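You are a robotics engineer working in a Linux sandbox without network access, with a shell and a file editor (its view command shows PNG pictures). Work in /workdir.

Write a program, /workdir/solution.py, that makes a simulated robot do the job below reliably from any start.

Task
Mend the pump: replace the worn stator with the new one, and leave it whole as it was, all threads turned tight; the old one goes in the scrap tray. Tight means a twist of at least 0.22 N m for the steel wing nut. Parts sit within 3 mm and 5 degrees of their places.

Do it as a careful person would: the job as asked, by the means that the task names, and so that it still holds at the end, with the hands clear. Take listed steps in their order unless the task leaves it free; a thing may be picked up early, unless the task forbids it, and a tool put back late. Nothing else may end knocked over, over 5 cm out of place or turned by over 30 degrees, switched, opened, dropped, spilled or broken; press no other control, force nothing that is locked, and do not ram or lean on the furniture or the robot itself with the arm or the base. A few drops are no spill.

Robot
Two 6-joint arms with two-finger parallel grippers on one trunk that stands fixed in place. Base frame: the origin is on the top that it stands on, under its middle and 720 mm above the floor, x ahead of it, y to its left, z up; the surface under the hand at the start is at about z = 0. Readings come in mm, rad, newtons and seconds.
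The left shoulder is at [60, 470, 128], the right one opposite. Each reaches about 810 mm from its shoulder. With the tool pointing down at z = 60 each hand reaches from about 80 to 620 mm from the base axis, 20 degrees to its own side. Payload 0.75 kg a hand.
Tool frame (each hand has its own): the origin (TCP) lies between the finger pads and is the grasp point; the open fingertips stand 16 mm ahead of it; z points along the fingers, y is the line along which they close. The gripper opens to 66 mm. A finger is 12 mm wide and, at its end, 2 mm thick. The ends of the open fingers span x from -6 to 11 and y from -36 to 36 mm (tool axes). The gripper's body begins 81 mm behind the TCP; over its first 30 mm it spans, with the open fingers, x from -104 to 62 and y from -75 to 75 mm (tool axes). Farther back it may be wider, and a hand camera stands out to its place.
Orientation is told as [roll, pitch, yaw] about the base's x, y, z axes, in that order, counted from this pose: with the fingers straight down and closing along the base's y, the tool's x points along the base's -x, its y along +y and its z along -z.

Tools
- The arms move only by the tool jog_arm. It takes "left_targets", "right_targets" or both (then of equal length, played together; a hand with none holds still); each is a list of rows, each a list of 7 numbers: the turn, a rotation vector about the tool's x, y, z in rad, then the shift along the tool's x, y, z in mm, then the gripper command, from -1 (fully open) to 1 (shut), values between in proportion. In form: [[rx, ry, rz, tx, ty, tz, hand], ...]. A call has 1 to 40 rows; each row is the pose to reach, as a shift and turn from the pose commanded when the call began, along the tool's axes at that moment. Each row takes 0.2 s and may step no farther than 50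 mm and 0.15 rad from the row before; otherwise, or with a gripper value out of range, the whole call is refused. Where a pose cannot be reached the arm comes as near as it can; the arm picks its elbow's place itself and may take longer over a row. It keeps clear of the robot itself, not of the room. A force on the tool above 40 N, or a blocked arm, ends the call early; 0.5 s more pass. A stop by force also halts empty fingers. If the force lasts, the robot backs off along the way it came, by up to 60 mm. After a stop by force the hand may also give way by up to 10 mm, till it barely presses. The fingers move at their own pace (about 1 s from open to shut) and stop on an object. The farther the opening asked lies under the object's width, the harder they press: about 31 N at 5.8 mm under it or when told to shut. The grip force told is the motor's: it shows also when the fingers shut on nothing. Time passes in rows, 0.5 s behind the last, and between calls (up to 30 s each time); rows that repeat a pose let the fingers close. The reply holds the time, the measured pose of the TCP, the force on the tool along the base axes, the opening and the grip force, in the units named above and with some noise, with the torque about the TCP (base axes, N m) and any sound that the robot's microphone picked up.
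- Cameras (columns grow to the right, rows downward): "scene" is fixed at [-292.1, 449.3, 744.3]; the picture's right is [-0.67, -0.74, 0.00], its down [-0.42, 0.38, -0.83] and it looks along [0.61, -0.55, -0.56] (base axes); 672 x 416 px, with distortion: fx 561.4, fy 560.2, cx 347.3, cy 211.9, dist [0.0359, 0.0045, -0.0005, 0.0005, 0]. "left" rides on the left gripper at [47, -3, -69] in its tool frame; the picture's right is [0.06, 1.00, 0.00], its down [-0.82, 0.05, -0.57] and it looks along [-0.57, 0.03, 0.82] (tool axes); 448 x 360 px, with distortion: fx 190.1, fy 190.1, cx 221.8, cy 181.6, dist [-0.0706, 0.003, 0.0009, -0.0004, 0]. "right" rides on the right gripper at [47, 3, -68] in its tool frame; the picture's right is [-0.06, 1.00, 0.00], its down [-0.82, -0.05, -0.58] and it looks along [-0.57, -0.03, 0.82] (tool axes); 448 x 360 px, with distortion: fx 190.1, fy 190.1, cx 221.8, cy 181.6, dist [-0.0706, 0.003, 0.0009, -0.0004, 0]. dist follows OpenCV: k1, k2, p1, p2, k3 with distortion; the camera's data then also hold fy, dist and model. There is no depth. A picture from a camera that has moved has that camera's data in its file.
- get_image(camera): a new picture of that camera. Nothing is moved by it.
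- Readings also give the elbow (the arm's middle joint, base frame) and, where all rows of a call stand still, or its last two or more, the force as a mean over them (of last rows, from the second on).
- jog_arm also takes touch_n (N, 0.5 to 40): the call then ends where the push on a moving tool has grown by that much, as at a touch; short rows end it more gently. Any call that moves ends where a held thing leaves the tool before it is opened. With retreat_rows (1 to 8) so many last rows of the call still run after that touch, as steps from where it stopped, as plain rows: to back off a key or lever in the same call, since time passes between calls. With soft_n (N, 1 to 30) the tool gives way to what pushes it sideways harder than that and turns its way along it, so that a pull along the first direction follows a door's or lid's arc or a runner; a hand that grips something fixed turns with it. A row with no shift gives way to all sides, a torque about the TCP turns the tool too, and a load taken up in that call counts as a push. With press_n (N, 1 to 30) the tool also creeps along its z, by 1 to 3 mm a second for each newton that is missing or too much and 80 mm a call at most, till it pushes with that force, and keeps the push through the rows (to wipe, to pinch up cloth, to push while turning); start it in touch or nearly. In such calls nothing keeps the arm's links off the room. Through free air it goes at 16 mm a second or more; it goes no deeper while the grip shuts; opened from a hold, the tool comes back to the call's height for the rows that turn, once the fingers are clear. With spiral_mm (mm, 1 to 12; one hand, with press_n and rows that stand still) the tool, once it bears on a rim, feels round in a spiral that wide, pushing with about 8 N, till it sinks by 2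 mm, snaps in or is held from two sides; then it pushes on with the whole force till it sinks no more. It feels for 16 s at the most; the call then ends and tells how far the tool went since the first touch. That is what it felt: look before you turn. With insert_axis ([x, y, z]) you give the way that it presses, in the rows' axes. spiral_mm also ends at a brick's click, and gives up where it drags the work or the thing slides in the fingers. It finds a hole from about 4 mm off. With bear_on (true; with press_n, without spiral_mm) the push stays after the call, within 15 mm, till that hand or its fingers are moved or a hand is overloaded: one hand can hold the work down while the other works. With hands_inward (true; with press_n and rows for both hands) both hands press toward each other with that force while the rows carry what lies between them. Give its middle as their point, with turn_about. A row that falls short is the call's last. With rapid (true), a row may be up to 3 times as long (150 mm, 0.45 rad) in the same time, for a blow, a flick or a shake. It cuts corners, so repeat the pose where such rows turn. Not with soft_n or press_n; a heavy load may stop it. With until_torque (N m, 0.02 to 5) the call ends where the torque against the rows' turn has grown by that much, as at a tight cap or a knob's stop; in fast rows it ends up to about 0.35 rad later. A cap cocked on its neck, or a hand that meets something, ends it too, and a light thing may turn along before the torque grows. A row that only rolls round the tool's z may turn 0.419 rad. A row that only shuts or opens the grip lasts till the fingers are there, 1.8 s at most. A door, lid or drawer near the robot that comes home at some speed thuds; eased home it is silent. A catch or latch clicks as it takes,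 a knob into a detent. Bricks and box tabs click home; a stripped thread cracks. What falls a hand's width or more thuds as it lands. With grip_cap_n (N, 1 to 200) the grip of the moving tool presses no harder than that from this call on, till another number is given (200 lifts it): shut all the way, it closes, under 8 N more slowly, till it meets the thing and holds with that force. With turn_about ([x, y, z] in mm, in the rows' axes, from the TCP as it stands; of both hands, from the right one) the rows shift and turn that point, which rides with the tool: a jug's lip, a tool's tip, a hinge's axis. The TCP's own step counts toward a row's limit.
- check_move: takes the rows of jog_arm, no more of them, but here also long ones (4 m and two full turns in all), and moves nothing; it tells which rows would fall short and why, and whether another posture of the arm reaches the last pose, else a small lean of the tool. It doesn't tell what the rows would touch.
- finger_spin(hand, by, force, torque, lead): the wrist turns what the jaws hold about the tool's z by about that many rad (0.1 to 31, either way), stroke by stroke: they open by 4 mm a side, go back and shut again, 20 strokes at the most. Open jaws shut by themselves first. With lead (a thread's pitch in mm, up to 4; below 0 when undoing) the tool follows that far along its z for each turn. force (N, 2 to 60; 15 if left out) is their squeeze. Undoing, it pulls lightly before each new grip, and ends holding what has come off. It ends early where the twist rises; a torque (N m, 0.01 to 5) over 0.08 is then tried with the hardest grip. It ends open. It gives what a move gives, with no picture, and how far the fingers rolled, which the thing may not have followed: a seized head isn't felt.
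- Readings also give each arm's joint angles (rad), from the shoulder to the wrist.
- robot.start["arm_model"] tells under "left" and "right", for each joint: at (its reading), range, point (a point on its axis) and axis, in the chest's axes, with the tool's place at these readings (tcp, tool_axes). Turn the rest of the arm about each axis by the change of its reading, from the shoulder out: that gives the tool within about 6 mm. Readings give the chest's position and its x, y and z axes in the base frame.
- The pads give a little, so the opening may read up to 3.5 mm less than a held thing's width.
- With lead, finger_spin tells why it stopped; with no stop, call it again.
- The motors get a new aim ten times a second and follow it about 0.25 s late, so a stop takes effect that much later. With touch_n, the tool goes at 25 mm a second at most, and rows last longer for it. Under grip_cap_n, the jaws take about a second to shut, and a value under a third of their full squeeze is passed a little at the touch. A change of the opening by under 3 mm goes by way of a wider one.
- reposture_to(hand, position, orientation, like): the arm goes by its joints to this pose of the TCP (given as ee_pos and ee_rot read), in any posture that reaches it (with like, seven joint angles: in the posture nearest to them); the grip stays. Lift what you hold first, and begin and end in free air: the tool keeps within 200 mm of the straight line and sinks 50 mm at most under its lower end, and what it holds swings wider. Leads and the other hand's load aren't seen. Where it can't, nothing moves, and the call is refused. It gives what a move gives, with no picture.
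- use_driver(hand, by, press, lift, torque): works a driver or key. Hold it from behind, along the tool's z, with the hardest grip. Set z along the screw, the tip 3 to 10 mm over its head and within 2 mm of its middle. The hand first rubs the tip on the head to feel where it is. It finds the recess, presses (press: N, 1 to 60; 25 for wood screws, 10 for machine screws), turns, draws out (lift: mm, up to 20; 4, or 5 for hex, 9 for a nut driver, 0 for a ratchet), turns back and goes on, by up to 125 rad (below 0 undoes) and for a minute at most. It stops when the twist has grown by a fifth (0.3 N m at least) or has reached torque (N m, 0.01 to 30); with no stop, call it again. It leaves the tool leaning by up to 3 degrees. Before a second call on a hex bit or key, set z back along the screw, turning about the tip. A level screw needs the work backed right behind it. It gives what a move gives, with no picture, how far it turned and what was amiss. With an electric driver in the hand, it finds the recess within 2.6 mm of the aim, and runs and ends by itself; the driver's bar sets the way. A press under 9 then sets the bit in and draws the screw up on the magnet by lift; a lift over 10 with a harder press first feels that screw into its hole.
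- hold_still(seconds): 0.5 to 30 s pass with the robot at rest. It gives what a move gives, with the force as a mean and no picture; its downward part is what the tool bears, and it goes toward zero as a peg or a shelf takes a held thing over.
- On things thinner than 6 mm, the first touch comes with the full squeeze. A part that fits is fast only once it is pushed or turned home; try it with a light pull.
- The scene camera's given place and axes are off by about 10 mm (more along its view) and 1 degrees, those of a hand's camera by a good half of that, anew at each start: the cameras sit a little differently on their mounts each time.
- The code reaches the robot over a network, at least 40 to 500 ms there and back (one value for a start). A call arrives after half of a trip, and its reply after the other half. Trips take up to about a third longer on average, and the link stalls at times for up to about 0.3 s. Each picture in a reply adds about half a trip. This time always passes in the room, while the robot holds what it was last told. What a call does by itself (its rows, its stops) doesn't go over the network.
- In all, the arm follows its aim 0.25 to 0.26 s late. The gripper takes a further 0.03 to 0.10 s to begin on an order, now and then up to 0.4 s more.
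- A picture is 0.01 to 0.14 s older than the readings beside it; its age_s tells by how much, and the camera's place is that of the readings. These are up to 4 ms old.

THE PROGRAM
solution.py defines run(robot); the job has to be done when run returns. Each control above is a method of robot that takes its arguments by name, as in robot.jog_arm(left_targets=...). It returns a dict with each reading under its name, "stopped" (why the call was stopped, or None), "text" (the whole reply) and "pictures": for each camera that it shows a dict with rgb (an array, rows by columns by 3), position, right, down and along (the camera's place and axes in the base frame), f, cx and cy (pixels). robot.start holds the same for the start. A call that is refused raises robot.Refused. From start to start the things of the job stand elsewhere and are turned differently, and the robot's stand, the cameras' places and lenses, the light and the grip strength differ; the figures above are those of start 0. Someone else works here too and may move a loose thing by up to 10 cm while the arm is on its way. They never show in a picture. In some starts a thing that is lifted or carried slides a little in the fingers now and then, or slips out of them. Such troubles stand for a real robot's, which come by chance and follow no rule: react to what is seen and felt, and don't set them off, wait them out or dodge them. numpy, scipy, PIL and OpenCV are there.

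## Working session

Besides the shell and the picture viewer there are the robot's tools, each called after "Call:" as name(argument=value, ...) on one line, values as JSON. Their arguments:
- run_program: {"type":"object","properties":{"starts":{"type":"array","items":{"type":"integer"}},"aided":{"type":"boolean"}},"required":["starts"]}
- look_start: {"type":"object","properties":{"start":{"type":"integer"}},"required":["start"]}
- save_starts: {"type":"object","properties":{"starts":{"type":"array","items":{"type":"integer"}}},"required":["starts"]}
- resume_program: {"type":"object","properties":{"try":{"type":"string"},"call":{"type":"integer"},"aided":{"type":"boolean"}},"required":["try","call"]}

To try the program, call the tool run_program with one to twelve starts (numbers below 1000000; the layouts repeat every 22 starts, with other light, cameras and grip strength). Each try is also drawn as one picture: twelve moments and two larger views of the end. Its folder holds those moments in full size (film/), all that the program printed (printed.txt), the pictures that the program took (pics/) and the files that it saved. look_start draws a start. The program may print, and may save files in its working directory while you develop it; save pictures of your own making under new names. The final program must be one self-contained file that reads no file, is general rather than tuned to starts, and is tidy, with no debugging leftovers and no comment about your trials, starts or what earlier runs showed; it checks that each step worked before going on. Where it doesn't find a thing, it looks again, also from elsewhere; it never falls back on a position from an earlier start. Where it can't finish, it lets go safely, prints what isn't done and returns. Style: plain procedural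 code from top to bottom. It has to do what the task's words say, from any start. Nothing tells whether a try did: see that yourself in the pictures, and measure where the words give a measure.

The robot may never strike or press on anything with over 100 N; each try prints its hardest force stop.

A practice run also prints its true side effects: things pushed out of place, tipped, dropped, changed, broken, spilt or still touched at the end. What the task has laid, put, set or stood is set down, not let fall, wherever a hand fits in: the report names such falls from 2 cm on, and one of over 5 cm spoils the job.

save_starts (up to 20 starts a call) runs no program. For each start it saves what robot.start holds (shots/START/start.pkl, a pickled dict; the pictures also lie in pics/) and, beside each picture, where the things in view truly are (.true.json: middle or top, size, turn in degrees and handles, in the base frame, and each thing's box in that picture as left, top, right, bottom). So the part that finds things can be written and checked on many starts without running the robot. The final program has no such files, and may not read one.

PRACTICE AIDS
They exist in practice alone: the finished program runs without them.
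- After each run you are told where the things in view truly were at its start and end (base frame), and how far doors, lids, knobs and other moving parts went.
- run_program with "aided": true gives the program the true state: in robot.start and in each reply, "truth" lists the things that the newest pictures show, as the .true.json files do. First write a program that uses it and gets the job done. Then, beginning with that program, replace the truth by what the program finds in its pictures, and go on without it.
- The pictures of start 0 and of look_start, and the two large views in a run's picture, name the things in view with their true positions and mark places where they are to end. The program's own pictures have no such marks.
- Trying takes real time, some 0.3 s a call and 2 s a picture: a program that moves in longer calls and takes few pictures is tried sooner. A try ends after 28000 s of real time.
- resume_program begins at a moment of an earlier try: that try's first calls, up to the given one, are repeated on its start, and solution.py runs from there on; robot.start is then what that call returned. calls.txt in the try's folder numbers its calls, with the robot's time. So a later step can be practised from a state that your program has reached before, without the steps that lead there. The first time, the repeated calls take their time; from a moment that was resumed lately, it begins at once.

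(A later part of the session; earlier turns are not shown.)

```bash
cd /workdir; cat src/d_fit.py src/e_arm.py
```

```text
# ---------------------------------------------------------------- fitting shapes to pictures

def hidden(points, eye, solids):
    """Which points have one of the solids between them and the eye."""
    covered = np.zeros(len(points), bool)
    for faces in solids:
        start = points @ faces[:, :3].T - faces[:, 3]
        slope = (eye @ faces[:, :3].T - faces[:, 3]) - start
        cut = -start / np.where(np.abs(slope) < 1e-9, 1e-9, slope)
        enter = np.where(slope < 0, cut, 0.0).max(axis=1)
        leave = np.where(slope >= 0, cut, 1.0).min(axis=1)
        covered |= np.maximum(enter, 0.0) < np.minimum(leave, 1.0)
    return covered


def edges_from(body, eye):
    """All edge samples of a shape, with its barrels' outlines as seen from the eye."""
    edges = [body["edges"]]
    for x, y, radius, z0, z1, count in body["barrels"]:
        bearing = np.arctan2(eye[1] - y, eye[0] - x)
        half = np.arccos(min(radius / max(np.hypot(eye[0] - x, eye[1] - y), 1e-6), 1.0))
        for a in (bearing - half, bearing + half):
            u, v = x + radius * np.cos(a), y + radius * np.sin(a)
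            edges.append(line([u, v, z0], [u, v, z1], count))
    return np.vstack(edges)


def facing(scene):
    """For each (shape, pose in the camera's frame) of the scene, the edge samples not hidden."""
    backs = [inverse(pose) for _, pose in scene]
    seen = []
    for (body, pose), back in zip(scene, backs):
        edges = edges_from(body, back[:3, 3])
        for (other, _), to_other in zip(scene, backs):
            points = carry(to_other @ pose, edges[:, :3])
            edges = edges[~hidden(points, to_other[:3, 3], other["solids"])]
        seen.append(edges)
    return seen


def shown(picture, points):
    """Which points, given in the camera's frame, are in the picture and clear of the fingers."""
    height, width = picture["rgb"].shape[:2]
    pixels = project(picture, points)
    keep = (points[:, 2] > 20) & np.all((pixels > 3) & (pixels < [width - 4, height - 4]), axis=1)
    if "blind" in picture:
        u, v = pixels[keep].round().astype(int).T
        keep[keep] = ~picture["blind"][v, u]
    return keep


def in_sight(picture, scene):
    return [edges[shown(picture, carry(pose, edges[:, :3]))]
            for edges, (_, pose) in zip(facing(scene), scene)]


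def pixels_of(picture, scene, seen, ahead=0.0):
    points = [carry(pose, e[:, :3] + ahead * e[:, 3:]) for (_, pose), e in zip(scene, seen)]
    return project(picture, np.vstack(points))


def normals_of(picture, scene, seen, pixels):
    along = pixels_of(picture, scene, seen, 0.1) - pixels
    along /= np.maximum(np.linalg.norm(along, axis=1), 1e-9)[:, None]
    return np.c_[-along[:, 1], along[:, 0]]


def edge_width(grey):
    """How many pixels the strong edges of an image take to rise."""
    slope = np.hypot(cv2.Sobel(grey, cv2.CV_32F, 1, 0), cv2.Sobel(grey, cv2.CV_32F, 0, 1)) / 8
    span = cv2.morphologyEx(grey, cv2.MORPH_GRADIENT, np.ones((7, 7)))
    strong = (span > 45) & (slope > 0.95 * cv2.dilate(slope, np.ones((3, 3))))
    return float(np.median(span[strong] / slope[strong])) if strong.sum() > 20 else 0.0


def tones(picture):
    """The picture's colours, evened out so that an edge counts alike in any light and focus."""
    if "tones" not in picture:
        image = np.sqrt(picture["rgb"].astype(np.float32) + 8)
        image *= 100 / np.median(image[:len(image) // 2])
        grey = image.mean(axis=2, keepdims=True)
        image = cv2.GaussianBlur(grey + 1.6 * (image - grey), (0, 0), 0.5)
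        sharpening = float(np.clip(0.48 * (edge_width(image.mean(axis=2)) ** 2 - 4.8), 0, 4))
        picture["tones"] = image + sharpening * (image - cv2.GaussianBlur(image, (0, 0), 1.0))
    return picture["tones"]


def contrast_across(picture, pixels, normals, steps):
    """How sharply the colour changes at these steps along each sample's normal."""
    grid = np.r_[steps[0] - 0.5, steps, steps[-1] + 0.5]
    line_of = pixels[:, None] + grid[None, :, None] * normals[:, None]
    along = np.c_[normals[:, 1], -normals[:, 0]][:, None]
    profile = 0
    for aside in (-1.2, -0.4, 0.4, 1.2):
        spots = (line_of + aside * along).astype(np.float32)
        profile = profile + cv2.remap(tones(picture), spots, None, cv2.INTER_CUBIC,
                                      borderMode=cv2.BORDER_REPLICATE) / 4
    return np.linalg.norm(profile[:, 2:] - profile[:, :-2], axis=2) / np.sqrt(3)


def nearest_edges(picture, pixels, normals, reach):
    """The offset of the likeliest picture edge from each sample, and a weight for it."""
    span = np.ceil(2 * reach + 1)
    steps = np.arange(-span, span + 0.1, 0.5)
    sharp = contrast_across(picture, pixels, normals, steps)
    before, here, after = sharp[:, :-2], sharp[:, 1:-1], sharp[:, 2:]
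    peak = (here > before) & (here >= after) & (here > 1.2)
    offsets = steps[1:-1] + 0.25 * (before - after) / np.minimum(before - 2 * here + after, -1e-6) * peak
    worth = peak * here / (here + 5.0)
    best = np.argmax(worth * np.exp(-0.5 * (offsets / reach) ** 2), axis=1)
    rows = np.arange(len(pixels))
    return offsets[rows, best], worth[rows, best]


def fit(pictures, scenes_at, spread, reaches=(4, 3, 2, 1.5, 1, 1), start=None):
    """Finds the q for which the shapes of scenes_at(q), one scene a picture, lie on the edges.

    spread is how far each entry of q is expected from zero. Returns q and, for each shape of the
    first picture, how many samples are in view and what share of them lies on an edge."""
    spread = np.asarray(spread, float)
    q = np.zeros(len(spread)) if start is None else np.array(start, float)
    nudges = np.diag(spread * 1e-3)
    for reach in reaches:
        scenes = scenes_at(q)
        nudged = [scenes_at(q + nudge) for nudge in nudges]
        slopes, offsets, worths, counts = [], [], [], []
        for k, (picture, scene) in enumerate(zip(pictures, scenes)):
            seen = in_sight(picture, scene)
            counts.append([len(e) for e in seen])
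            if not sum(counts[-1]):
                continue
            pixels = pixels_of(picture, scene, seen)
            normals = normals_of(picture, scene, seen, pixels)
            offset, worth = nearest_edges(picture, pixels, normals, reach)
            slopes.append(np.array([np.sum((pixels_of(picture, other[k], seen) - pixels) * normals, axis=1)
                                    for other in nudged]).T * 1e3)
            offsets.append(offset)
            worths.append(worth)
        if not sum(counts[0]):
            return q, [(0, 0.0)] * len(counts[0])
        slope, offset, worth = np.vstack(slopes), np.concatenate(offsets), np.concatenate(worths)
        step = np.zeros(len(q))
        for width in (reach, 0.7 * reach, 0.5 * reach, 0.5 * reach):
            weight = worth / (1 + ((offset - slope @ step) / width) ** 2) ** 2 / max(reach, 1.0) ** 2
            step = np.linalg.solve((slope.T * weight) @ slope + np.eye(len(q)),
                                   (slope.T * weight) @ offset - q / spread)
        q = q + step * spread
    match = np.minimum(worth / 0.5, 1.0) * np.exp(-0.5 * ((offset - slope @ step) / 0.7) ** 2)
    pieces = np.split(match, np.cumsum(counts[0]))[:-1]
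    return q, [(len(piece), float(piece.mean()) if len(piece) else 0.0) for piece in pieces]


def grain(picture, blur):
    """For each pixel, the way that its edge runs (as a doubled angle), scaled by how clear it is."""
    if ("grain", blur) not in picture:
        smooth = cv2.GaussianBlur(tones(picture), (0, 0), blur)
        gx, gy = (cv2.Sobel(smooth, cv2.CV_32F, *way) * blur / 8 for way in ((1, 0), (0, 1)))
        xx, xy, yy = (gx * gx).sum(axis=2), (gx * gy).sum(axis=2), (gy * gy).sum(axis=2)
        picture["grain", blur] = np.dstack([yy - xx, -2 * xy]) / (xx + yy + 12.0 * blur)[:, :, None]
        if "blind" in picture:
            picture["grain", blur][picture["blind"]] = 0
    return picture["grain", blur]


def edge_scores(picture, edges, poses, blur=1.0):
    """For each pose (in the camera's frame), how well the edge samples run along picture edges."""
    scores = []
    for batch in np.array_split(np.array(poses), len(poses) // 400 + 1):
        points = edges[:, :3] @ batch[:, :3, :3].transpose(0, 2, 1) + batch[:, None, :3, 3]
        ahead = points + 0.1 * edges[:, 3:] @ batch[:, :3, :3].transpose(0, 2, 1)
        pixels = project(picture, points.reshape(-1, 3))
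        du, dv = (project(picture, ahead.reshape(-1, 3)) - pixels).T
        heading = np.c_[du * du - dv * dv, 2 * du * dv] / (du * du + dv * dv + 1e-12)[:, None]
        spots = pixels.reshape(len(batch), -1, 2).astype(np.float32)
        found = cv2.remap(grain(picture, blur), spots, None, cv2.INTER_LINEAR)
        scores.append((found * heading.reshape(found.shape)).sum(axis=2).mean(axis=1))
    return np.concatenate(scores)
# ---------------------------------------------------------------- the arms
# The motors' readings differ from the truth by an offset in each joint, a sag and a shift of the
# arm's foot. These are worked out from pictures of the pump, so poses here are true ones.

JOINTS = [0, 1, 3, 4, 5, 6]
STRETCH = 597.0         # from shoulder to wrist, with the elbow still a little bent
HAND_LENGTH = 200.0     # from wrist to TCP
ERROR_SPREAD = np.r_[[0.035] * 6, [12.0, 12.0, 8.0], [0.02] * 2, [0.003] * 2, [0.01], [0.5] * 2, [2.0]]


def new_arm(job, name):
    start = job["reply"]
    model = start["arm_model"][name]
    chest = frame(Rotation.from_matrix(np.transpose(start["chest axes"])).as_matrix(),
                  start["chest position"])
    axes = np.array(model["axis"])[JOINTS] @ chest[:3, :3].T
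    tool = frame(Rotation.from_matrix(np.transpose(model["tool_axes"])).as_matrix(), model["tcp"])
    arm = {"job": job, "name": name, "side": 1 if name == "left" else -1,
           "zero": np.array(model["at"])[JOINTS], "range": np.array(model["range"])[JOINTS],
           "axes": axes / np.linalg.norm(axes, axis=1)[:, None],
           "points": carry(chest, np.array(model["point"])[JOINTS]), "tool": chest @ tool,
           "errors": np.zeros(len(ERROR_SPREAD)), "fixes": [], "grip": -1.0, "held": None}
    arm["aim"] = read_pose(arm)
    arm["mount"] = inverse(arm["aim"]) @ told_camera(start["pictures"][name])
    return arm


def reading(arm, name):
    return np.array(arm["job"]["reply"][f"{arm['name']}_{name}"], float)


def opening_of(arm):
    return float(reading(arm, "opening"))


def read_pose(arm):
    axes = Rotation.from_euler("xyz", reading(arm, "ee_rot")).as_matrix() @ DOWN
    return frame(axes, reading(arm, "ee_pos"))


def chain(arm, joints):
    """The tool's pose at these joint angles, and its turn and shift for each joint's turn."""
    pose, axes, points = np.eye(4), [], []
    for axis, point, angle in zip(arm["axes"], arm["points"], joints - arm["zero"]):
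        axes.append(pose[:3, :3] @ axis)
        points.append(carry(pose, point))
        step = turn(axis * angle)
        step[:3, 3] = point - step[:3, :3] @ point
        pose = pose @ step
    pose = pose @ arm["tool"]
    return pose, np.c_[axes, np.cross(axes, pose[:3, 3] - np.array(points))].T


def gap(pose, goal):
    """The turn and shift, along the base's axes, that lead from one pose to the other."""
    return np.r_[cv2.Rodrigues(goal[:3, :3] @ pose[:3, :3].T)[0].ravel(), goal[:3, 3] - pose[:3, 3]]


def solve(pose_at, arm, goal, joints):
    """The joint angles, near the given ones, at which pose_at gives the goal."""
    scale = np.array([200.0] * 3 + [1.0] * 3)
    for _ in range(40):
        miss = gap(pose_at(joints), goal) * scale
        if length(miss) < 0.01:
            break
        slopes = chain(arm, joints)[1] * scale[:, None]
        step = np.linalg.solve(slopes.T @ slopes + 20 * np.eye(6), slopes.T @ miss)
        joints = joints + step * min(1.0, 0.4 / np.abs(step).max())
        joints[:5] = np.clip(joints[:5], arm["range"][:5, 0] + 0.05, arm["range"][:5, 1] - 0.05)
    return joints


def motor_joints(arm, pose):
    """The joint angles for a pose as the motors would read it."""
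    return solve(lambda q: chain(arm, q)[0], arm, pose, reading(arm, "joint angles")[JOINTS])


def joints_now(arm):
    return motor_joints(arm, read_pose(arm))


def modelled_pose(arm, joints, errors):
    bends = errors[:6].copy()
    bends[1] += errors[9] * np.sin(joints[1])
    bends[2] += errors[10] * np.sin(joints[1] + joints[2])
    return shift(*errors[6:9]) @ chain(arm, joints + bends)[0] @ twist(errors[11:])


def true_pose(arm, joints):
    """Where the tool truly is at these readings: the model, and what it left at nearby fixes."""
    pose = modelled_pose(arm, joints, arm["errors"])
    if not arm["fixes"]:
        return pose
    apart = (arm["fix_joints"] - joints) / [0.15, 0.2, 0.3, 0.4, 0.4, 0.8]
    weights = np.exp(-0.5 * (apart ** 2).sum(axis=1)) * arm["fix_weights"]
    rest = weights @ arm["fix_rests"] / (weights.sum() + 0.02)
    return frame(turn(rest[:3])[:3, :3] @ pose[:3, :3], pose[:3, 3] + rest[3:])


def tool_pose(arm):
    return true_pose(arm, joints_now(arm))


def learn(arm, pose):
    """Takes in that the tool is now truly at this pose."""
    arm["fixes"].append((joints_now(arm), pose))
    joints = np.array([q for q, _ in arm["fixes"]])
    age = np.arange(len(joints))[::-1]
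    crowd = np.exp(-0.5 * (((joints[:, None] - joints) / 0.15) ** 2).sum(axis=2))
    chosen = [k for k in range(len(joints)) if crowd[k, k + 1:].sum() < 0.8]
    noise = np.array([0.003] * 3 + [0.6] * 3)

    def rests(errors, among):
        return np.array([gap(modelled_pose(arm, joints[k], errors), arm["fixes"][k][1]) for k in among])

    for _ in range(3 if len(joints) < 4 else 1):
        miss = rests(arm["errors"], chosen) / noise
        slopes = np.array([(miss - rests(arm["errors"] + nudge, chosen) / noise).ravel() * 1e3
                           for nudge in np.diag(ERROR_SPREAD * 1e-3)])
        trust = np.repeat(1 / (1 + (miss ** 2).sum(axis=1) / 60) if len(joints) > 6 else np.ones(len(miss)), 6)
        step = np.linalg.solve((slopes * trust) @ slopes.T + np.eye(len(slopes)),
                               (slopes * trust) @ miss.ravel() - arm["errors"] / ERROR_SPREAD)
        arm["errors"] = arm["errors"] + step * ERROR_SPREAD
    arm["fix_joints"] = joints
    arm["fix_rests"] = rests(arm["errors"], range(len(joints)))
    arm["fix_weights"] = 0.3 ** np.minimum(age, 3)


def joints_for(arm, goal, near=None):
    """The readings at which the tool is truly at the goal."""
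    if near is None:
        near = joints_now(arm)
    joints = solve(lambda q: true_pose(arm, q), arm, goal, near)
    joints[5] = wrap(joints[5])
    return joints


def shoulder(arm):
    return arm["points"][1] + arm["errors"][6:9]


def slack(arm, pose):
    """How much farther the arm could stretch than it must for this pose."""
    return STRETCH - length(carry(pose, [0, 0, -HAND_LENGTH]) - shoulder(arm))


def bearing(arm, place):
    """The heading from the shoulder to a place; the hand has it with the wrist at its middle."""
    return float(np.arctan2(*(np.array(place)[:2] - shoulder(arm)[:2])[::-1]))


def heading_of(pose):
    return float(np.arctan2(-pose[0, 1], pose[1, 1]))


def wrist_for(arm, pose):
    return wrap(bearing(arm, pose[:3, 3]) - heading_of(pose))


def call(job, tool, **arguments):
    job["reply"] = getattr(job["robot"], tool)(**arguments)
    return job["reply"]


def grip_for(opening):
    return float(np.clip(1 - opening / 33.0, -1, 1))


def play(arm, poses, grips=None, **options):
    """Sends the arm through these poses, given as the motors would read them, a row each."""
    grips = [arm["grip"]] * len(poses) if grips is None else grips
    while poses:
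        rows = []
        for pose, grip in zip(poses[:40], grips):
            row = untwist(inverse(arm["aim"]) @ pose)
            if length(row[:3]) > 2.8:
                break
            rows.append([float(value) for value in (*row, grip)])
        reply = call(arm["job"], "jog_arm", **{arm["name"] + "_targets": rows}, **options)
        arm["aim"], arm["grip"] = poses[len(rows) - 1], rows[-1][6]
        poses, grips = poses[len(rows):], grips[len(rows):]
        if reply["stopped"]:
            arm["aim"] = read_pose(arm)
            break
    return reply["stopped"]


def way_to(arm, start, end, pace):
    """Rows from the joint angles start to end, along which the tool's middle goes straight."""
    first, last = chain(arm, start)[0], chain(arm, end)[0]
    roll = (end[5] - start[5]) * np.sign(arm["axes"][5] @ arm["tool"][:3, 2])
    swing = untwist(inverse(first) @ last @ spin(-roll))[:3]
    count = int(max(length(last[:3, 3] - first[:3, 3]) / pace,
                    length(swing + [0, 0, roll]) / 0.12, length(swing) / 0.12, abs(roll) / 0.2)) + 1
    while True:
        poses = [frame((first @ turn(swing * t) @ spin(roll * t))[:3, :3],
                       first[:3, 3] + t * (last[:3, 3] - first[:3, 3]))
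                 for t in np.arange(count + 1) / count]
        if max(length(gap(a, b)[:3]) for a, b in zip(poses, poses[1:])) < 0.13:
            return poses[1:]
        count += 1


def move(arm, *goals):
    """Moves the tool straight from goal to goal."""
    joints, poses = motor_joints(arm, arm["aim"]), []
    for goal in goals:
        end = joints_for(arm, goal, joints)
        poses += way_to(arm, joints, end, 25.0) + [chain(arm, end)[0]]
        joints = end
    return play(arm, poses) if poses else None


def set_jaws(arm, opening, rows=2, **options):
    play(arm, [arm["aim"]] * rows, [grip_for(opening)] * rows, **options)
    return float(reading(arm, "opening"))


def pointing(place, heading, lean=0.0):
    """A tool pose whose camera looks toward the heading, the fingers leaning that way too."""
    return shift(*place) @ spin(heading) @ turn([0, -lean, 0]) @ frame(DOWN)


def nudge(arm, goal):
    """One short step: shifts the aim by what the joints lack of the goal."""
    wanted = joints_for(arm, goal)
    aim = chain(arm, motor_joints(arm, arm["aim"]) + wanted - joints_now(arm))[0]
    middle = chain(arm, wanted)[0][:3, 3]
    aim[:3, 3] = middle + np.clip(aim[:3, 3] - middle, [-9, -9, -30], [9, 9, 40])
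    return play(arm, way_to(arm, motor_joints(arm, arm["aim"]), motor_joints(arm, aim), 25.0) + [aim])


def miss_of(arm, goal):
    """How far the tool is beside the goal and above it."""
    offset = tool_pose(arm)[:3, 3] - goal[:3, 3]
    return length(offset[:2]), offset[2]


def push(arm):
    return float(reading(arm, "contact_force")[2])


def lower(arm, goal, limit=6.0, beyond=-1.0):
    """Comes down on the goal in ever shorter steps, each making up for the miss of the last.

    Ends that far beyond the goal, or where something bears the hand with more than limit.
    Returns the height left above the goal."""
    forces = [push(arm)]
    for _ in range(45):
        above = miss_of(arm, goal)[1]
        if above < -beyond:
            break
        step = np.clip(0.55 * above, 3.0 if beyond > 0 else 1.5, 12.0)
        nudge(arm, shift(z=above - step) @ goal)
        gone = above - miss_of(arm, goal)[1]
        borne = push(arm) - np.median(forces[:6])
        trace('      lower', miss_of(arm, goal), 'F', reading(arm, 'contact_force'), 'borne', borne)  #dev
        if arm["job"]["reply"]["stopped"] or borne > (limit if gone < 0.6 * step else limit + 5):
            break
        if gone > 0.6 * step:
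            forces.append(push(arm))
    return miss_of(arm, goal)[1]


def rise(arm, height):
    """Goes straight up by about that much, or as far as the arm reaches."""
    goal = shift(z=height) @ tool_pose(arm)
    while slack(arm, goal) < -5 and goal[2, 3] > tool_pose(arm)[2, 3]:
        goal = shift(z=-3) @ goal
    for _ in range(12):
        below = -miss_of(arm, goal)[1]
        if below < 4 or nudge(arm, shift(z=min(20 - below, 2)) @ goal):
            break


def wrist(arm, pose=None):
    """How far a pose, or else the aim, is rolled about the fingers from the wrist's middle."""
    joints = motor_joints(arm, arm["aim"] if pose is None else pose)
    return float(joints[5] * np.sign(arm["axes"][5] @ arm["tool"][:3, 2]))


def roll(arm, marks, pace=0.41, **options):
    """Rolls the hand through marks: (wrist angle, advance along the fingers, opening)."""
    start, rows, last = wrist(arm), [], (0.0, 0.0)
    for angle, advance, opening in marks:
        count = int(abs(angle - start - last[0]) / pace) + 1
        steps = np.linspace(last, (angle - start, advance), count + 1)[1:]
        rows += [[0.0, 0.0, float(a), 0.0, 0.0, float(z), grip_for(opening)] for a, z in steps]
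        last = steps[-1]
    reply = call(arm["job"], "jog_arm", **{arm["name"] + "_targets": rows}, **options)
    reached = np.array(rows[-1][:6])
    if reply["stopped"] and "until_torque" in options:
        reached *= (wrist(arm, read_pose(arm)) - start) / reached[2]
    arm["aim"], arm["grip"] = arm["aim"] @ twist(reached), rows[-1][6]
    if reply["stopped"] and "until_torque" not in options:
        arm["aim"] = read_pose(arm)
    return reply["stopped"]
```

```bash
cd /workdir; cat src/f1_find.py src/f2_see.py src/g_room.py
```

```text
# ---------------------------------------------------------------- finding things in a picture

SURE = 0.6     # the share of a part's edges that must be found in a picture


def best_of(entries):
    return max(entries, key=lambda entry: entry[0])


def share(matches):
    counts, shares = np.array(matches, float).T
    return float(counts @ shares / max(counts.sum(), 1))


def viewed(picture, scene):
    """A scene of the base frame in the frame of the picture's camera."""
    return [(body, inverse(picture["camera"]) @ pose) for body, pose in scene]


def sampled(picture, image, points):
    """Which of these points of the base frame the picture shows, and the image's values there."""
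    points = carry(inverse(picture["camera"]), points)
    keep = shown(picture, points)
    u, v = project(picture, points[keep]).round().astype(int).T
    return keep, image[v, u]


def tints(picture):
    """How much more green than red, and green than blue, each pixel is than the bench."""
    if "tints" not in picture:
        levels = np.log(cv2.GaussianBlur(picture["rgb"], (0, 0), 0.7) + 12.0)
        ratios = levels[:, :, 1:2] - levels[:, :, ::2]
        bench = sampled(picture, ratios, grid(np.arange(0, 500, 12), np.arange(-450, 450, 12), [0]))[1]
        picture["tints"] = ratios - np.median(bench if len(bench) > 50 else ratios.reshape(-1, 2), axis=0)
    return picture["tints"]


def coloured(picture, colour):
    over_red, over_blue = tints(picture).transpose(2, 0, 1)
    if colour == "green":
        return (over_red > 0.25) & (over_blue > -0.27)
    if colour == "blue":
        return (over_red > 0.25) & (over_blue < -0.45)
    if colour == "yellow":
        return (over_red > -0.22) & (over_blue > 0.35)
    return (over_red < -0.35) & (over_blue < 0.1)


def bare(picture):
    """The pixels that show plain bench."""
    edgy = cv2.dilate(np.linalg.norm(grain(picture, 1.0), axis=2), np.ones((5, 5)))
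    return (np.abs(tints(picture)).max(axis=2) < 0.14) & (edgy < 0.4)


def patches(picture, colour, height, least):
    """Where patches of a colour, of at least so many square mm, meet that height; largest first."""
    mask = cv2.morphologyEx(coloured(picture, colour).astype(np.uint8), cv2.MORPH_CLOSE, np.ones((3, 3)))
    count, labels = cv2.connectedComponents(mask)
    found = []
    for label in np.flatnonzero(np.bincount(labels.ravel())[1:] > 15) + 1:
        pixels = np.argwhere(labels == label)[:, ::-1]
        points = on_plane(picture, picture["camera"], pixels, height)[:, :2]
        middle, size, _ = cv2.minAreaRect(points.astype(np.float32))
        if size[0] * size[1] > least and 0 < middle[0] < 560 and abs(middle[1]) < 560:
            found.append((size[0] * size[1], np.array(middle)))
    return [middle for _, middle in sorted(found, key=lambda entry: -entry[0])]


def likely_poses(picture, scene, period, around, radius, count=3, blur=1.0):
    """The poses, shifted along the bench and turned about the upright, at which a group of shapes
    matches best. period is the turn after which it looks the same, or 0 if it is round."""
    to_camera = inverse(picture["camera"])
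    size = max(np.abs(carry(pose, body["edges"][:, :3])[:, :2]).max() for body, pose in scene)
    tiles = int(np.ceil(radius / 45))
    half, found = radius / tiles, []
    for x, y in grid(*[np.arange(1 - tiles, tiles, 2) * half] * 2):
        tile = shift(x, y) @ around
        step = 1.5 * blur * length((to_camera @ tile)[:3, 3]) / picture["f"]
        steps = np.linspace(-half, half, 2 * int(half / step) + 3)
        offsets = twists(grid([0], [0], [0], steps, steps, [0]))
        for yaw in wrap(np.linspace(0, period, int(period * size / step / 2) + 1, endpoint=False), np.pi):
            pose = tile @ spin(yaw)
            seen = facing([(body, to_camera @ pose @ place) for body, place in scene])
            edges = np.vstack([placed(e, place) for e, (_, place) in zip(seen, scene)])
            scores = edge_scores(picture, edges[::len(edges) // 70 + 1], to_camera @ offsets @ pose, blur)
            found.append((scores.max(), offsets[scores.argmax()] @ pose))
    return [pose for _, pose in sorted(found, key=lambda entry: -entry[0])[:count]]


def level(pose):
    return shift(*pose[:3, 3]) @ spin(yaw_of(pose))


def find_pump(picture, scene):
    """The camera's pose in the pump's frame, from a picture whose camera is roughly known, or None."""
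    best = (0.62, None)
    for spot in patches(picture, "green", 35.0, 200.0)[:6]:
        for pose in likely_poses(picture, scene[:1], np.pi, shift(*spot), 70.0, blur=1.6):
            start = inverse(picture["camera"]) @ shift(*pose[:3, 3]) @ spin(wrap(yaw_of(pose), np.pi))
            q, matches = fit([picture], lambda q: [[(body, start @ twist(q) @ place) for body, place in scene]],
                             [0.06] * 3 + [15.0] * 3, reaches=(5, 5, 4, 4, 3, 2, 1.5, 1, 1))
            if matches[0][0] > 80 and share(matches) > best[0]:
                best = (share(matches), inverse(start @ twist(q)))
        if best[1] is not None:
            break
    return best[1]


def match_part(picture, part, pose, screens, spread=(0.01, 0.01, 0.1, 4.0, 4.0, 0.7)):
    """Fits a part that lies near this pose. Returns how well it matched, and its pose."""
    body, start = SHAPES[part["kind"]], inverse(picture["camera"]) @ pose
    q, matches = fit([picture], lambda q: [[(body, start @ twist(q))] + screens], spread)
    count, match = matches[0]
    pose = pose @ twist(q)
    if count < min(0.45 * len(facing([(body, start)])[0]), 50):
        return 0.0, pose
    if part["colour"]:
        middle = pose @ shift(z=HEIGHT[part["kind"]] / 2)
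        inside = carry(middle, 0.92 * (body["edges"][:, :3] - [0, 0, HEIGHT[part["kind"]] / 2]))
        near = cv2.dilate(coloured(picture, part["colour"]).astype(np.uint8), np.ones((5, 5)))
        trace('      colour', sampled(picture, near, inside)[1].mean())  #dev
        if sampled(picture, near, inside)[1].sum() < 0.2 * count:
            return 0.0, pose
    return match, pose
# ---------------------------------------------------------------- seeing with the hands' cameras

def photograph(job, camera):
    picture = dict(job["robot"].get_image(camera=camera)["pictures"][camera])
    picture["camera"] = told_camera(picture)
    return picture


def hand_picture(arm):
    picture = photograph(arm["job"], arm["name"])
    picture["blind"] = finger_mask(picture, arm["mount"], opening_of(arm))
    picture["camera"] = tool_pose(arm) @ arm["mount"]
    return picture


def calibrate_mount(arm):
    """The hand camera's true place on the gripper, from the outline of the fingers, and its match."""
    pictures, fingers = [], []
    for opening in (40.0, 66.0):
        set_jaws(arm, opening, rows=4)
        pictures.append(photograph(arm["job"], arm["name"]))
        fingers.append(finger_shape(opening_of(arm)))
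    told = inverse(pictures[-1]["camera"]) @ read_pose(arm)
    offsets = grid([0], [0], [0], np.arange(-16, 17, 1.5), np.arange(-16, 17, 1.5), np.arange(-26, 27, 2.0))
    scores = sum(edge_scores(p, f["edges"][::3], twists(offsets) @ told) for p, f in zip(pictures, fingers))
    found = []
    for k in np.argsort(-scores)[:3]:
        q, matches = fit(pictures, lambda q: [[(f, twist(q) @ told)] for f in fingers],
                         [0.01] * 3 + [10.0] * 3, start=offsets[k])
        found.append((matches[0][1], inverse(twist(q) @ told)))
    return best_of(found)


def lying(job, *places):
    return [part for part in job["parts"].values() if part["where"] in places]


def seat_of(job, part):
    return job["pump"] @ shift(0, part["rod"], SEAT[part["kind"]])


def pump_scene(job):
    """The pump and the parts on it, with their poses in the base frame."""
    return [(SHAPES["pump"], job["pump"])] + [(SHAPES[p["kind"]], p["pose"]) for p in lying(job, "pump")]


def screens(arm, picture, things):
    """These things and the held part as shapes that only hide, in the camera's frame."""
    hiding = viewed(picture, things)
    if arm["held"]:
        hiding.append((SHAPES[arm["held"]["kind"]], inverse(arm["mount"]) @ arm["hold"]))
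    return [(shape(solids=body["solids"]), pose) for body, pose in hiding]


def sight_pump(arm, picture, wide):
    """How well the pump's edges match in a picture, and the camera's pose that follows from them."""
    scene, guess = pump_scene(arm["job"]), picture["camera"]
    hiding = screens(arm, picture, [(SHAPES[p["kind"]], p["pose"]) for p in lying(arm["job"], "bench")])
    seen = in_sight(picture, viewed(picture, scene) + hiding)
    edges = np.vstack([placed(e, pose) for e, (_, pose) in zip(seen, scene)])
    if len(seen[0]) < 70 or len(edges) < 130:
        return None
    starts = [(0.0, inverse(guess))]
    if wide:
        pans = np.arange(-0.16, 0.161, 0.009)
        turns = twists(grid(pans, pans, [-0.07, 0, 0.07], [0], [0], [0]))
        for offset in np.vstack([np.zeros(3), 14 * np.eye(3), -14 * np.eye(3)]):
            poses = turns @ shift(*offset) @ inverse(guess)
            scores = edge_scores(picture, edges[::4], poses)
            starts.append((scores.max(), poses[scores.argmax()]))
    pivot = shift(*carry(inverse(guess) @ arm["job"]["pump"], [0, 0, 90]))
    found = []
    for _, start in sorted(starts, key=lambda entry: -entry[0]):
        def view(q):
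            return pivot @ twist(q) @ inverse(pivot) @ start
        q, matches = fit([picture], lambda q: [[(body, view(q) @ pose) for body, pose in scene] + hiding],
                         [0.05] * 3 + [10.0] * 3 if wide else [0.01] * 3 + [2.0] * 3,
                         reaches=(5, 4, 3, 2, 1.5, 1, 1) if wide else (3, 2, 1.5, 1, 1))
        found.append((share(matches), inverse(view(q))))
        if share(matches) > 0.7:
            break
    return best_of(found)


def look(arm):
    """Takes a picture and, if it shows the pump, learns from it where the hand truly is."""
    picture = hand_picture(arm)
    practised = len(arm["fixes"]) >= 5
    for wide in (False, True) if len(arm["fixes"]) >= 2 else (True,):
        found = sight_pump(arm, picture, wide)
        if found is None:
            trace('    look', arm['name'], 'too little of the pump')  #dev
            break
        match, camera = found
        surprise = gap(picture["camera"], camera)
        trace('    look', arm['name'], wide, match, np.degrees(surprise[:3]), surprise[3:])  #dev
        odd = practised and (length(surprise[:3]) > 0.03 or length(surprise[3:]) > 7)
        if match > (0.75 if odd else 0.62):
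            learn(arm, camera @ inverse(arm["mount"]))
            picture["camera"] = camera
            break
    keep_picture(arm, picture)  #dev
    return picture


def others(job, part):
    """All that stands on the bench but this part, with the poses in the base frame."""
    return [(SHAPES["pump"], job["pump"])] + [
        (SHAPES[p["kind"]], p["pose"]) for p in lying(job, "pump", "bench") if p is not part]


def recognise(arm, picture, part, poses):
    """Takes the best of these poses for the part's, if the picture bears it out."""
    hiding = screens(arm, picture, others(arm["job"], part))
    match, pose = best_of([(0.0, None)] + [match_part(picture, part, pose, hiding) for pose in poses])
    trace('    recognise', part['name'], len(poses), match, pose is not None and pose[:3, 3], pose is not None and np.degrees(yaw_of(pose)))  #dev
    if match > SURE:
        part["pose"] = level(pose)
    return match > SURE


def in_place(arm, picture, part):
    """Whether the picture shows the part at or close to its last place, which is then updated."""
    kind, radius = part["kind"], 1.0 if part["where"] == "pump" else 12.0
    return recognise(arm, picture, part, [part["pose"]]) or recognise(
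        arm, picture, part, likely_poses(picture, [(SHAPES[kind], np.eye(4))], PERIOD[kind], part["pose"], radius))


def on_pump(arm, picture, part):
    """Whether the picture shows the part in its seat or, if it is a nut, anywhere on its rod."""
    kind, seat = part["kind"], seat_of(arm["job"], part)
    scene = [(SHAPES[kind], np.eye(4))]
    poses = [likely_poses(picture, scene, PERIOD[kind], shift(z=z) @ seat, 1.0)[0]
             for z in (np.arange(0, 11, 1.5) if kind == "nut" else [0.0])]
    if recognise(arm, picture, part, poses):
        part["where"] = "pump"
    return part["where"] == "pump"


def anywhere(arm, picture, part):
    """Searches a picture for a part on the bench: by its colour, or else round its last place."""
    kind = part["kind"]
    if kind in SEAT and part["pose"] is not None:
        if length((part["pose"] - seat_of(arm["job"], part))[:2, 3]) < 20 and on_pump(arm, picture, part):
            return True
    scene, blur = [(SHAPES[kind], np.eye(4))], 2.0 if kind in ("flange", "tray") else 1.0
    if part["colour"]:
        areas = [(spot, 40.0, 4) for spot in patches(picture, part["colour"], HEIGHT[kind] / 2, 500.0)[:4]]
    else:
        areas = [(part["pose"][:2, 3], 135.0, 12)]
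    poses = [pose for spot, radius, count in areas
             for pose in likely_poses(picture, scene, PERIOD[kind], shift(*spot), radius, count, blur)]
    taken = blocks(arm["job"], part)
    poses = [pose for pose in poses if room([pose], part_points(kind), taken)[0] > -5
             and all(length(pose[:2, 3] - spot) > 12 for spot in part["not_at"])]
    if recognise(arm, picture, part, poses):
        part["where"] = "bench"
        return True
    return False


def sight_held(arm, picture):
    """Measures how the held part lies in the hand; tells whether the picture shows it there."""
    body, before = SHAPES[arm["held"]["kind"]], inverse(arm["mount"]) @ arm["hold"]
    starts = [before]
    for wide in (False, True):
        if wide:
            slides = np.arange(-12, 12.1, 1.0)
            slips = inverse(arm["mount"]) @ twists(grid([0], np.arange(-0.4, 0.41, 0.08), [0], slides, [0], slides))
            starts = []
            for yaw in np.arange(-0.6, 0.61, 0.15) if PERIOD[arm["held"]["kind"]] else [0.0]:
                poses = slips @ arm["hold"] @ spin(yaw)
                scores = edge_scores(picture, in_sight(picture, [(body, before @ spin(yaw))])[0][::2], poses)
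                starts += [(scores[k], poses[k]) for k in np.argsort(-scores)[:12:3]]
            starts = [pose for _, pose in sorted(starts, key=lambda entry: -entry[0])[:5]]
        found = []
        for start in starts:
            q, matches = fit([picture], lambda q: [[(body, start @ twist(q))]], (0.03, 0.03, 0.3, 3.0, 3.0, 3.0))
            found.append((matches[0][1], arm["mount"] @ start @ twist(q)))
        match, hold = best_of(found)
        trace('    held', arm['held']['name'], wide, match, hold[:3, 3], np.degrees(untwist(inverse(arm['hold']) @ hold)[:3]), 'at', (tool_pose(arm) @ hold)[:3, 3])  #dev
        if match > SURE:
            if arm["held"]["kind"] == "nut" and hold[2, 2] < -0.99:
                hold = frame(DOWN @ spin(yaw_of(frame(DOWN) @ hold))[:3, :3], hold[:3, 3])
            arm["hold"] = hold
            return True
    return False
# ---------------------------------------------------------------- room to move

SAG = 10.0          # how far below its goal a travelling hand may hang
DROOP = {"stator": 16.0, "flange": 10.0, "ring": 2.0, "nut": 0.0}    # what a load adds at full reach
WRIST_LIMIT = 2.6


def blocks(job, without=None):
    """The rounded blocks that stand on the bench, apart from those of one part."""
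    trunk = shift(*np.mean([arm["errors"][6:8] for arm in job["arms"]], axis=0))
    things = [("trunk", trunk), ("pump", job["pump"])] + [
        (p["kind"], p["pose"]) for p in lying(job, "pump", "bench") if p is not without]
    return [(inverse(pose @ shift(x, y)), *sizes) for kind, pose in things for x, y, *sizes in BULK[kind]]


def room(poses, points, obstacles, sag=0.0):
    """For each pose, the least distance between the points that ride on it and the obstacles."""
    poses = np.array(poses, np.float32)
    least = np.full(len(poses), np.inf)
    for back, half_x, half_y, rounding, top in obstacles:
        local = back.astype(np.float32) @ poses
        x, y, z = (local[:, :3, :3] @ points.T.astype(np.float32) + local[:, :3, 3:]).transpose(1, 0, 2)
        beside = np.hypot(np.maximum(np.abs(x) - half_x, 0), np.maximum(np.abs(y) - half_y, 0)) - rounding
        above = z - top - sag
        apart = np.hypot(np.maximum(beside, 0), np.maximum(above, 0)) + np.minimum(np.maximum(beside, above), 0)
        least = np.minimum(least, apart.min(axis=1))
    return least


def part_points(kind):
    return SHAPES[kind]["edges"][::3, :3]


def droop(arm, pose):
    """How much lower the hand hangs at this pose for what it holds."""
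    reach = length(pose[:2, 3] - shoulder(arm)[:2]) / 600
    return DROOP[arm["held"]["kind"]] * reach ** 2 if arm["held"] else 0.0


def halfway(arm, start, end, t):
    """The pose at the share t of the way, with the wrist kept within its range."""
    sweep = (wrap(bearing(arm, end[:3, 3]) - bearing(arm, start[:3, 3]))
             - wrist_for(arm, end) + wrist_for(arm, start))
    swing = untwist(inverse(spin(sweep) @ start) @ end)[:3]
    return frame((spin(sweep * t) @ start @ turn(swing * t))[:3, :3], start[:3, 3] + t * (end[:3, 3] - start[:3, 3]))


def raised(arm, pose, height):
    """The pose lifted to that height, or as near to it as the arm reaches."""
    joint = carry(pose, [0, 0, -HAND_LENGTH]) - shoulder(arm)
    headroom = np.sqrt(max(STRETCH ** 2 - length(joint[:2]) ** 2, 0)) - joint[2] - droop(arm, pose)
    return shift(z=max(min(height - pose[2, 3], headroom), 0)) @ pose


def spans_of(stops):
    return [length(b[:3, 3] - a[:3, 3]) + 60 * length(gap(a, b)[:3]) for a, b in zip(stops, stops[1:])]


def route_cost(arm, stops, points, obstacles):
    """The length of a route, each bit counting the more the tighter, lower or farther out it is."""
    poses, spans = [], []
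    for start, end, span in zip(stops, stops[1:], spans_of(stops)):
        count = int(span / 18) + 1
        poses += [halfway(arm, start, end, (k + 0.5) / count) for k in range(count)]
        spans += [span / count] * count
    tight = np.maximum(28 - room(poses, points, obstacles, SAG), 0)
    low = np.maximum(95 - np.array([carry(pose, points)[:, 2].min() for pose in poses]), 0)
    far = np.maximum([-slack(arm, shift(z=droop(arm, pose)) @ pose) for pose in poses], 0)
    return float(spans @ (1 + (tight / 8) ** 3 + low / 8 + far ** 2))


def best_route(arm, goal):
    """The stops of a way to the goal that keeps the hand, with what it holds, clear of things."""
    job, start = arm["job"], tool_pose(arm)
    points, obstacles = hand_points(opening_of(arm)), blocks(job)
    if arm["held"]:
        points = np.vstack([points, carry(arm["hold"], part_points(arm["held"]["kind"]))])
    routes = [[start, goal]]
    for height in range(120, 301, 35):
        first, last = raised(arm, start, height), raised(arm, goal, height)
        routes.append([start, first, last, goal])
        for place in carry(job["pump"], grid([-125, 125], [-110, 0, 110], [0])):
            middle = frame(halfway(arm, first, last, 0.5)[:3, :3], place)
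            routes.append([start, first, raised(arm, middle, height), last, goal])
    best = (np.inf, None)
    for stops in routes:
        if sum(spans_of(stops)) < best[0]:
            best = min(best, (route_cost(arm, stops, points, obstacles), stops), key=lambda entry: entry[0])
    trace('    travel', arm['name'], *[s[:3, 3] for s in best[1]], 'head', np.degrees(heading_of(goal)), 'room', min(room([halfway(arm, a, b, t) for a, b in zip(best[1], best[1][1:]) for t in np.linspace(0, 1, 20)], points, obstacles)), 'slack', slack(arm, goal))  #dev
    return best[1]


def steer(arm, goal):
    for _ in range(3):
        stops = best_route(arm, goal)
        stopped = move(arm, *[shift(z=5 + droop(arm, b)) @ b for a, b in zip(stops, stops[1:])
                              if length(gap(a, b)) > 0.01])
        trace('      arrived', stopped, gap(goal, tool_pose(arm))[3:], 'aim-read', gap(read_pose(arm), arm['aim'])[3:], 'droop', droop(arm, goal))  #dev
        check_hold(arm)
        if not stopped:
            return
        rise(arm, 25)
    raise Unfinished(f"the {arm['name']} arm's way is blocked")


def resting_pose(arm):
    return pointing(arm["points"][1] + [170, -170 * arm["side"], 170], -1.2 * arm["side"])


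def travel(arm, goal):
    """Steers a hand to the goal, after the other has made way."""
    other, arm["job"]["working"] = arm["job"]["working"], arm
    if other is not None and other is not arm:
        steer(other, resting_pose(other))
    steer(arm, goal)


def ease(arm, poses, opening, lift, without=None):
    """How well these tool poses suit: room round the fingers, reach to spare when raised by lift,
    and a wrist near its middle."""
    wrists = np.abs([wrist_for(arm, pose) for pose in poses])
    spare = np.array([slack(arm, shift(z=lift) @ pose) for pose in poses])
    return (np.minimum(room(poses, hand_points(opening), blocks(arm["job"], without)), 22)
            - 1.5 * wrists - 100 * (wrists > WRIST_LIMIT) + 3 * np.minimum(spare, 0) + 0.2 * np.minimum(spare, 25))


def parking_place(arm, taker):
    """A bare spot near the pump where the held part can be set down for the taker to pick up."""
    job, kind, to_tool = arm["job"], arm["held"]["kind"], inverse(arm["hold"])
    spots = twists(grid([0], [0], [0], np.arange(-180, 181, 12), np.arange(-240, 241, 12), [0]))
    obstacles, found = blocks(job), []
    for yaw in np.arange(12) * np.pi / 6:
        places = job["pump"] @ spots @ spin(yaw)
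        reach = np.array([[slack(a, pose) for a in (arm, taker)] for pose in shift(z=70) @ places @ to_tool])
        within = np.all((reach > 0) & (reach < 280), axis=1)
        places, spare = places[within], np.minimum(reach[within, 1], 90)
        free = room(places, part_points(kind)[::3], obstacles)
        apart = np.linalg.norm(places[:, None, :2, 3] - job["clutter"][:, :2], axis=2).min(axis=1, initial=130)
        scores = (np.minimum(free, 45) + 0.5 * apart + 0.15 * spare - 100 * (free < 12)
                  - 0.12 * np.linalg.norm(places[:, :2, 3] - job["pump"][:2, 3], axis=1))
        chosen = np.argsort(-scores)[:100]
        hands = places[chosen] @ to_tool
        askew = wrap(yaw_of(arm["hold"] @ frame(DOWN)) + np.pi / 2, np.pi) if kind == "nut" else 0.0
        scores = scores[chosen] + np.min([ease(arm, hands @ spin(t), APPROACH[kind], 70) for t in {0.0, askew}], axis=0)
        found += zip(scores, places[chosen])
    score, place = best_of(found + [(0.0, None)])
    if place is None:
        raise Unfinished(f"there is no room to set the {arm['held']['name']} down")
    trace('    parking', score, place[:3, 3], np.degrees(yaw_of(place)), 'askew', askew)  #dev
    return place
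```

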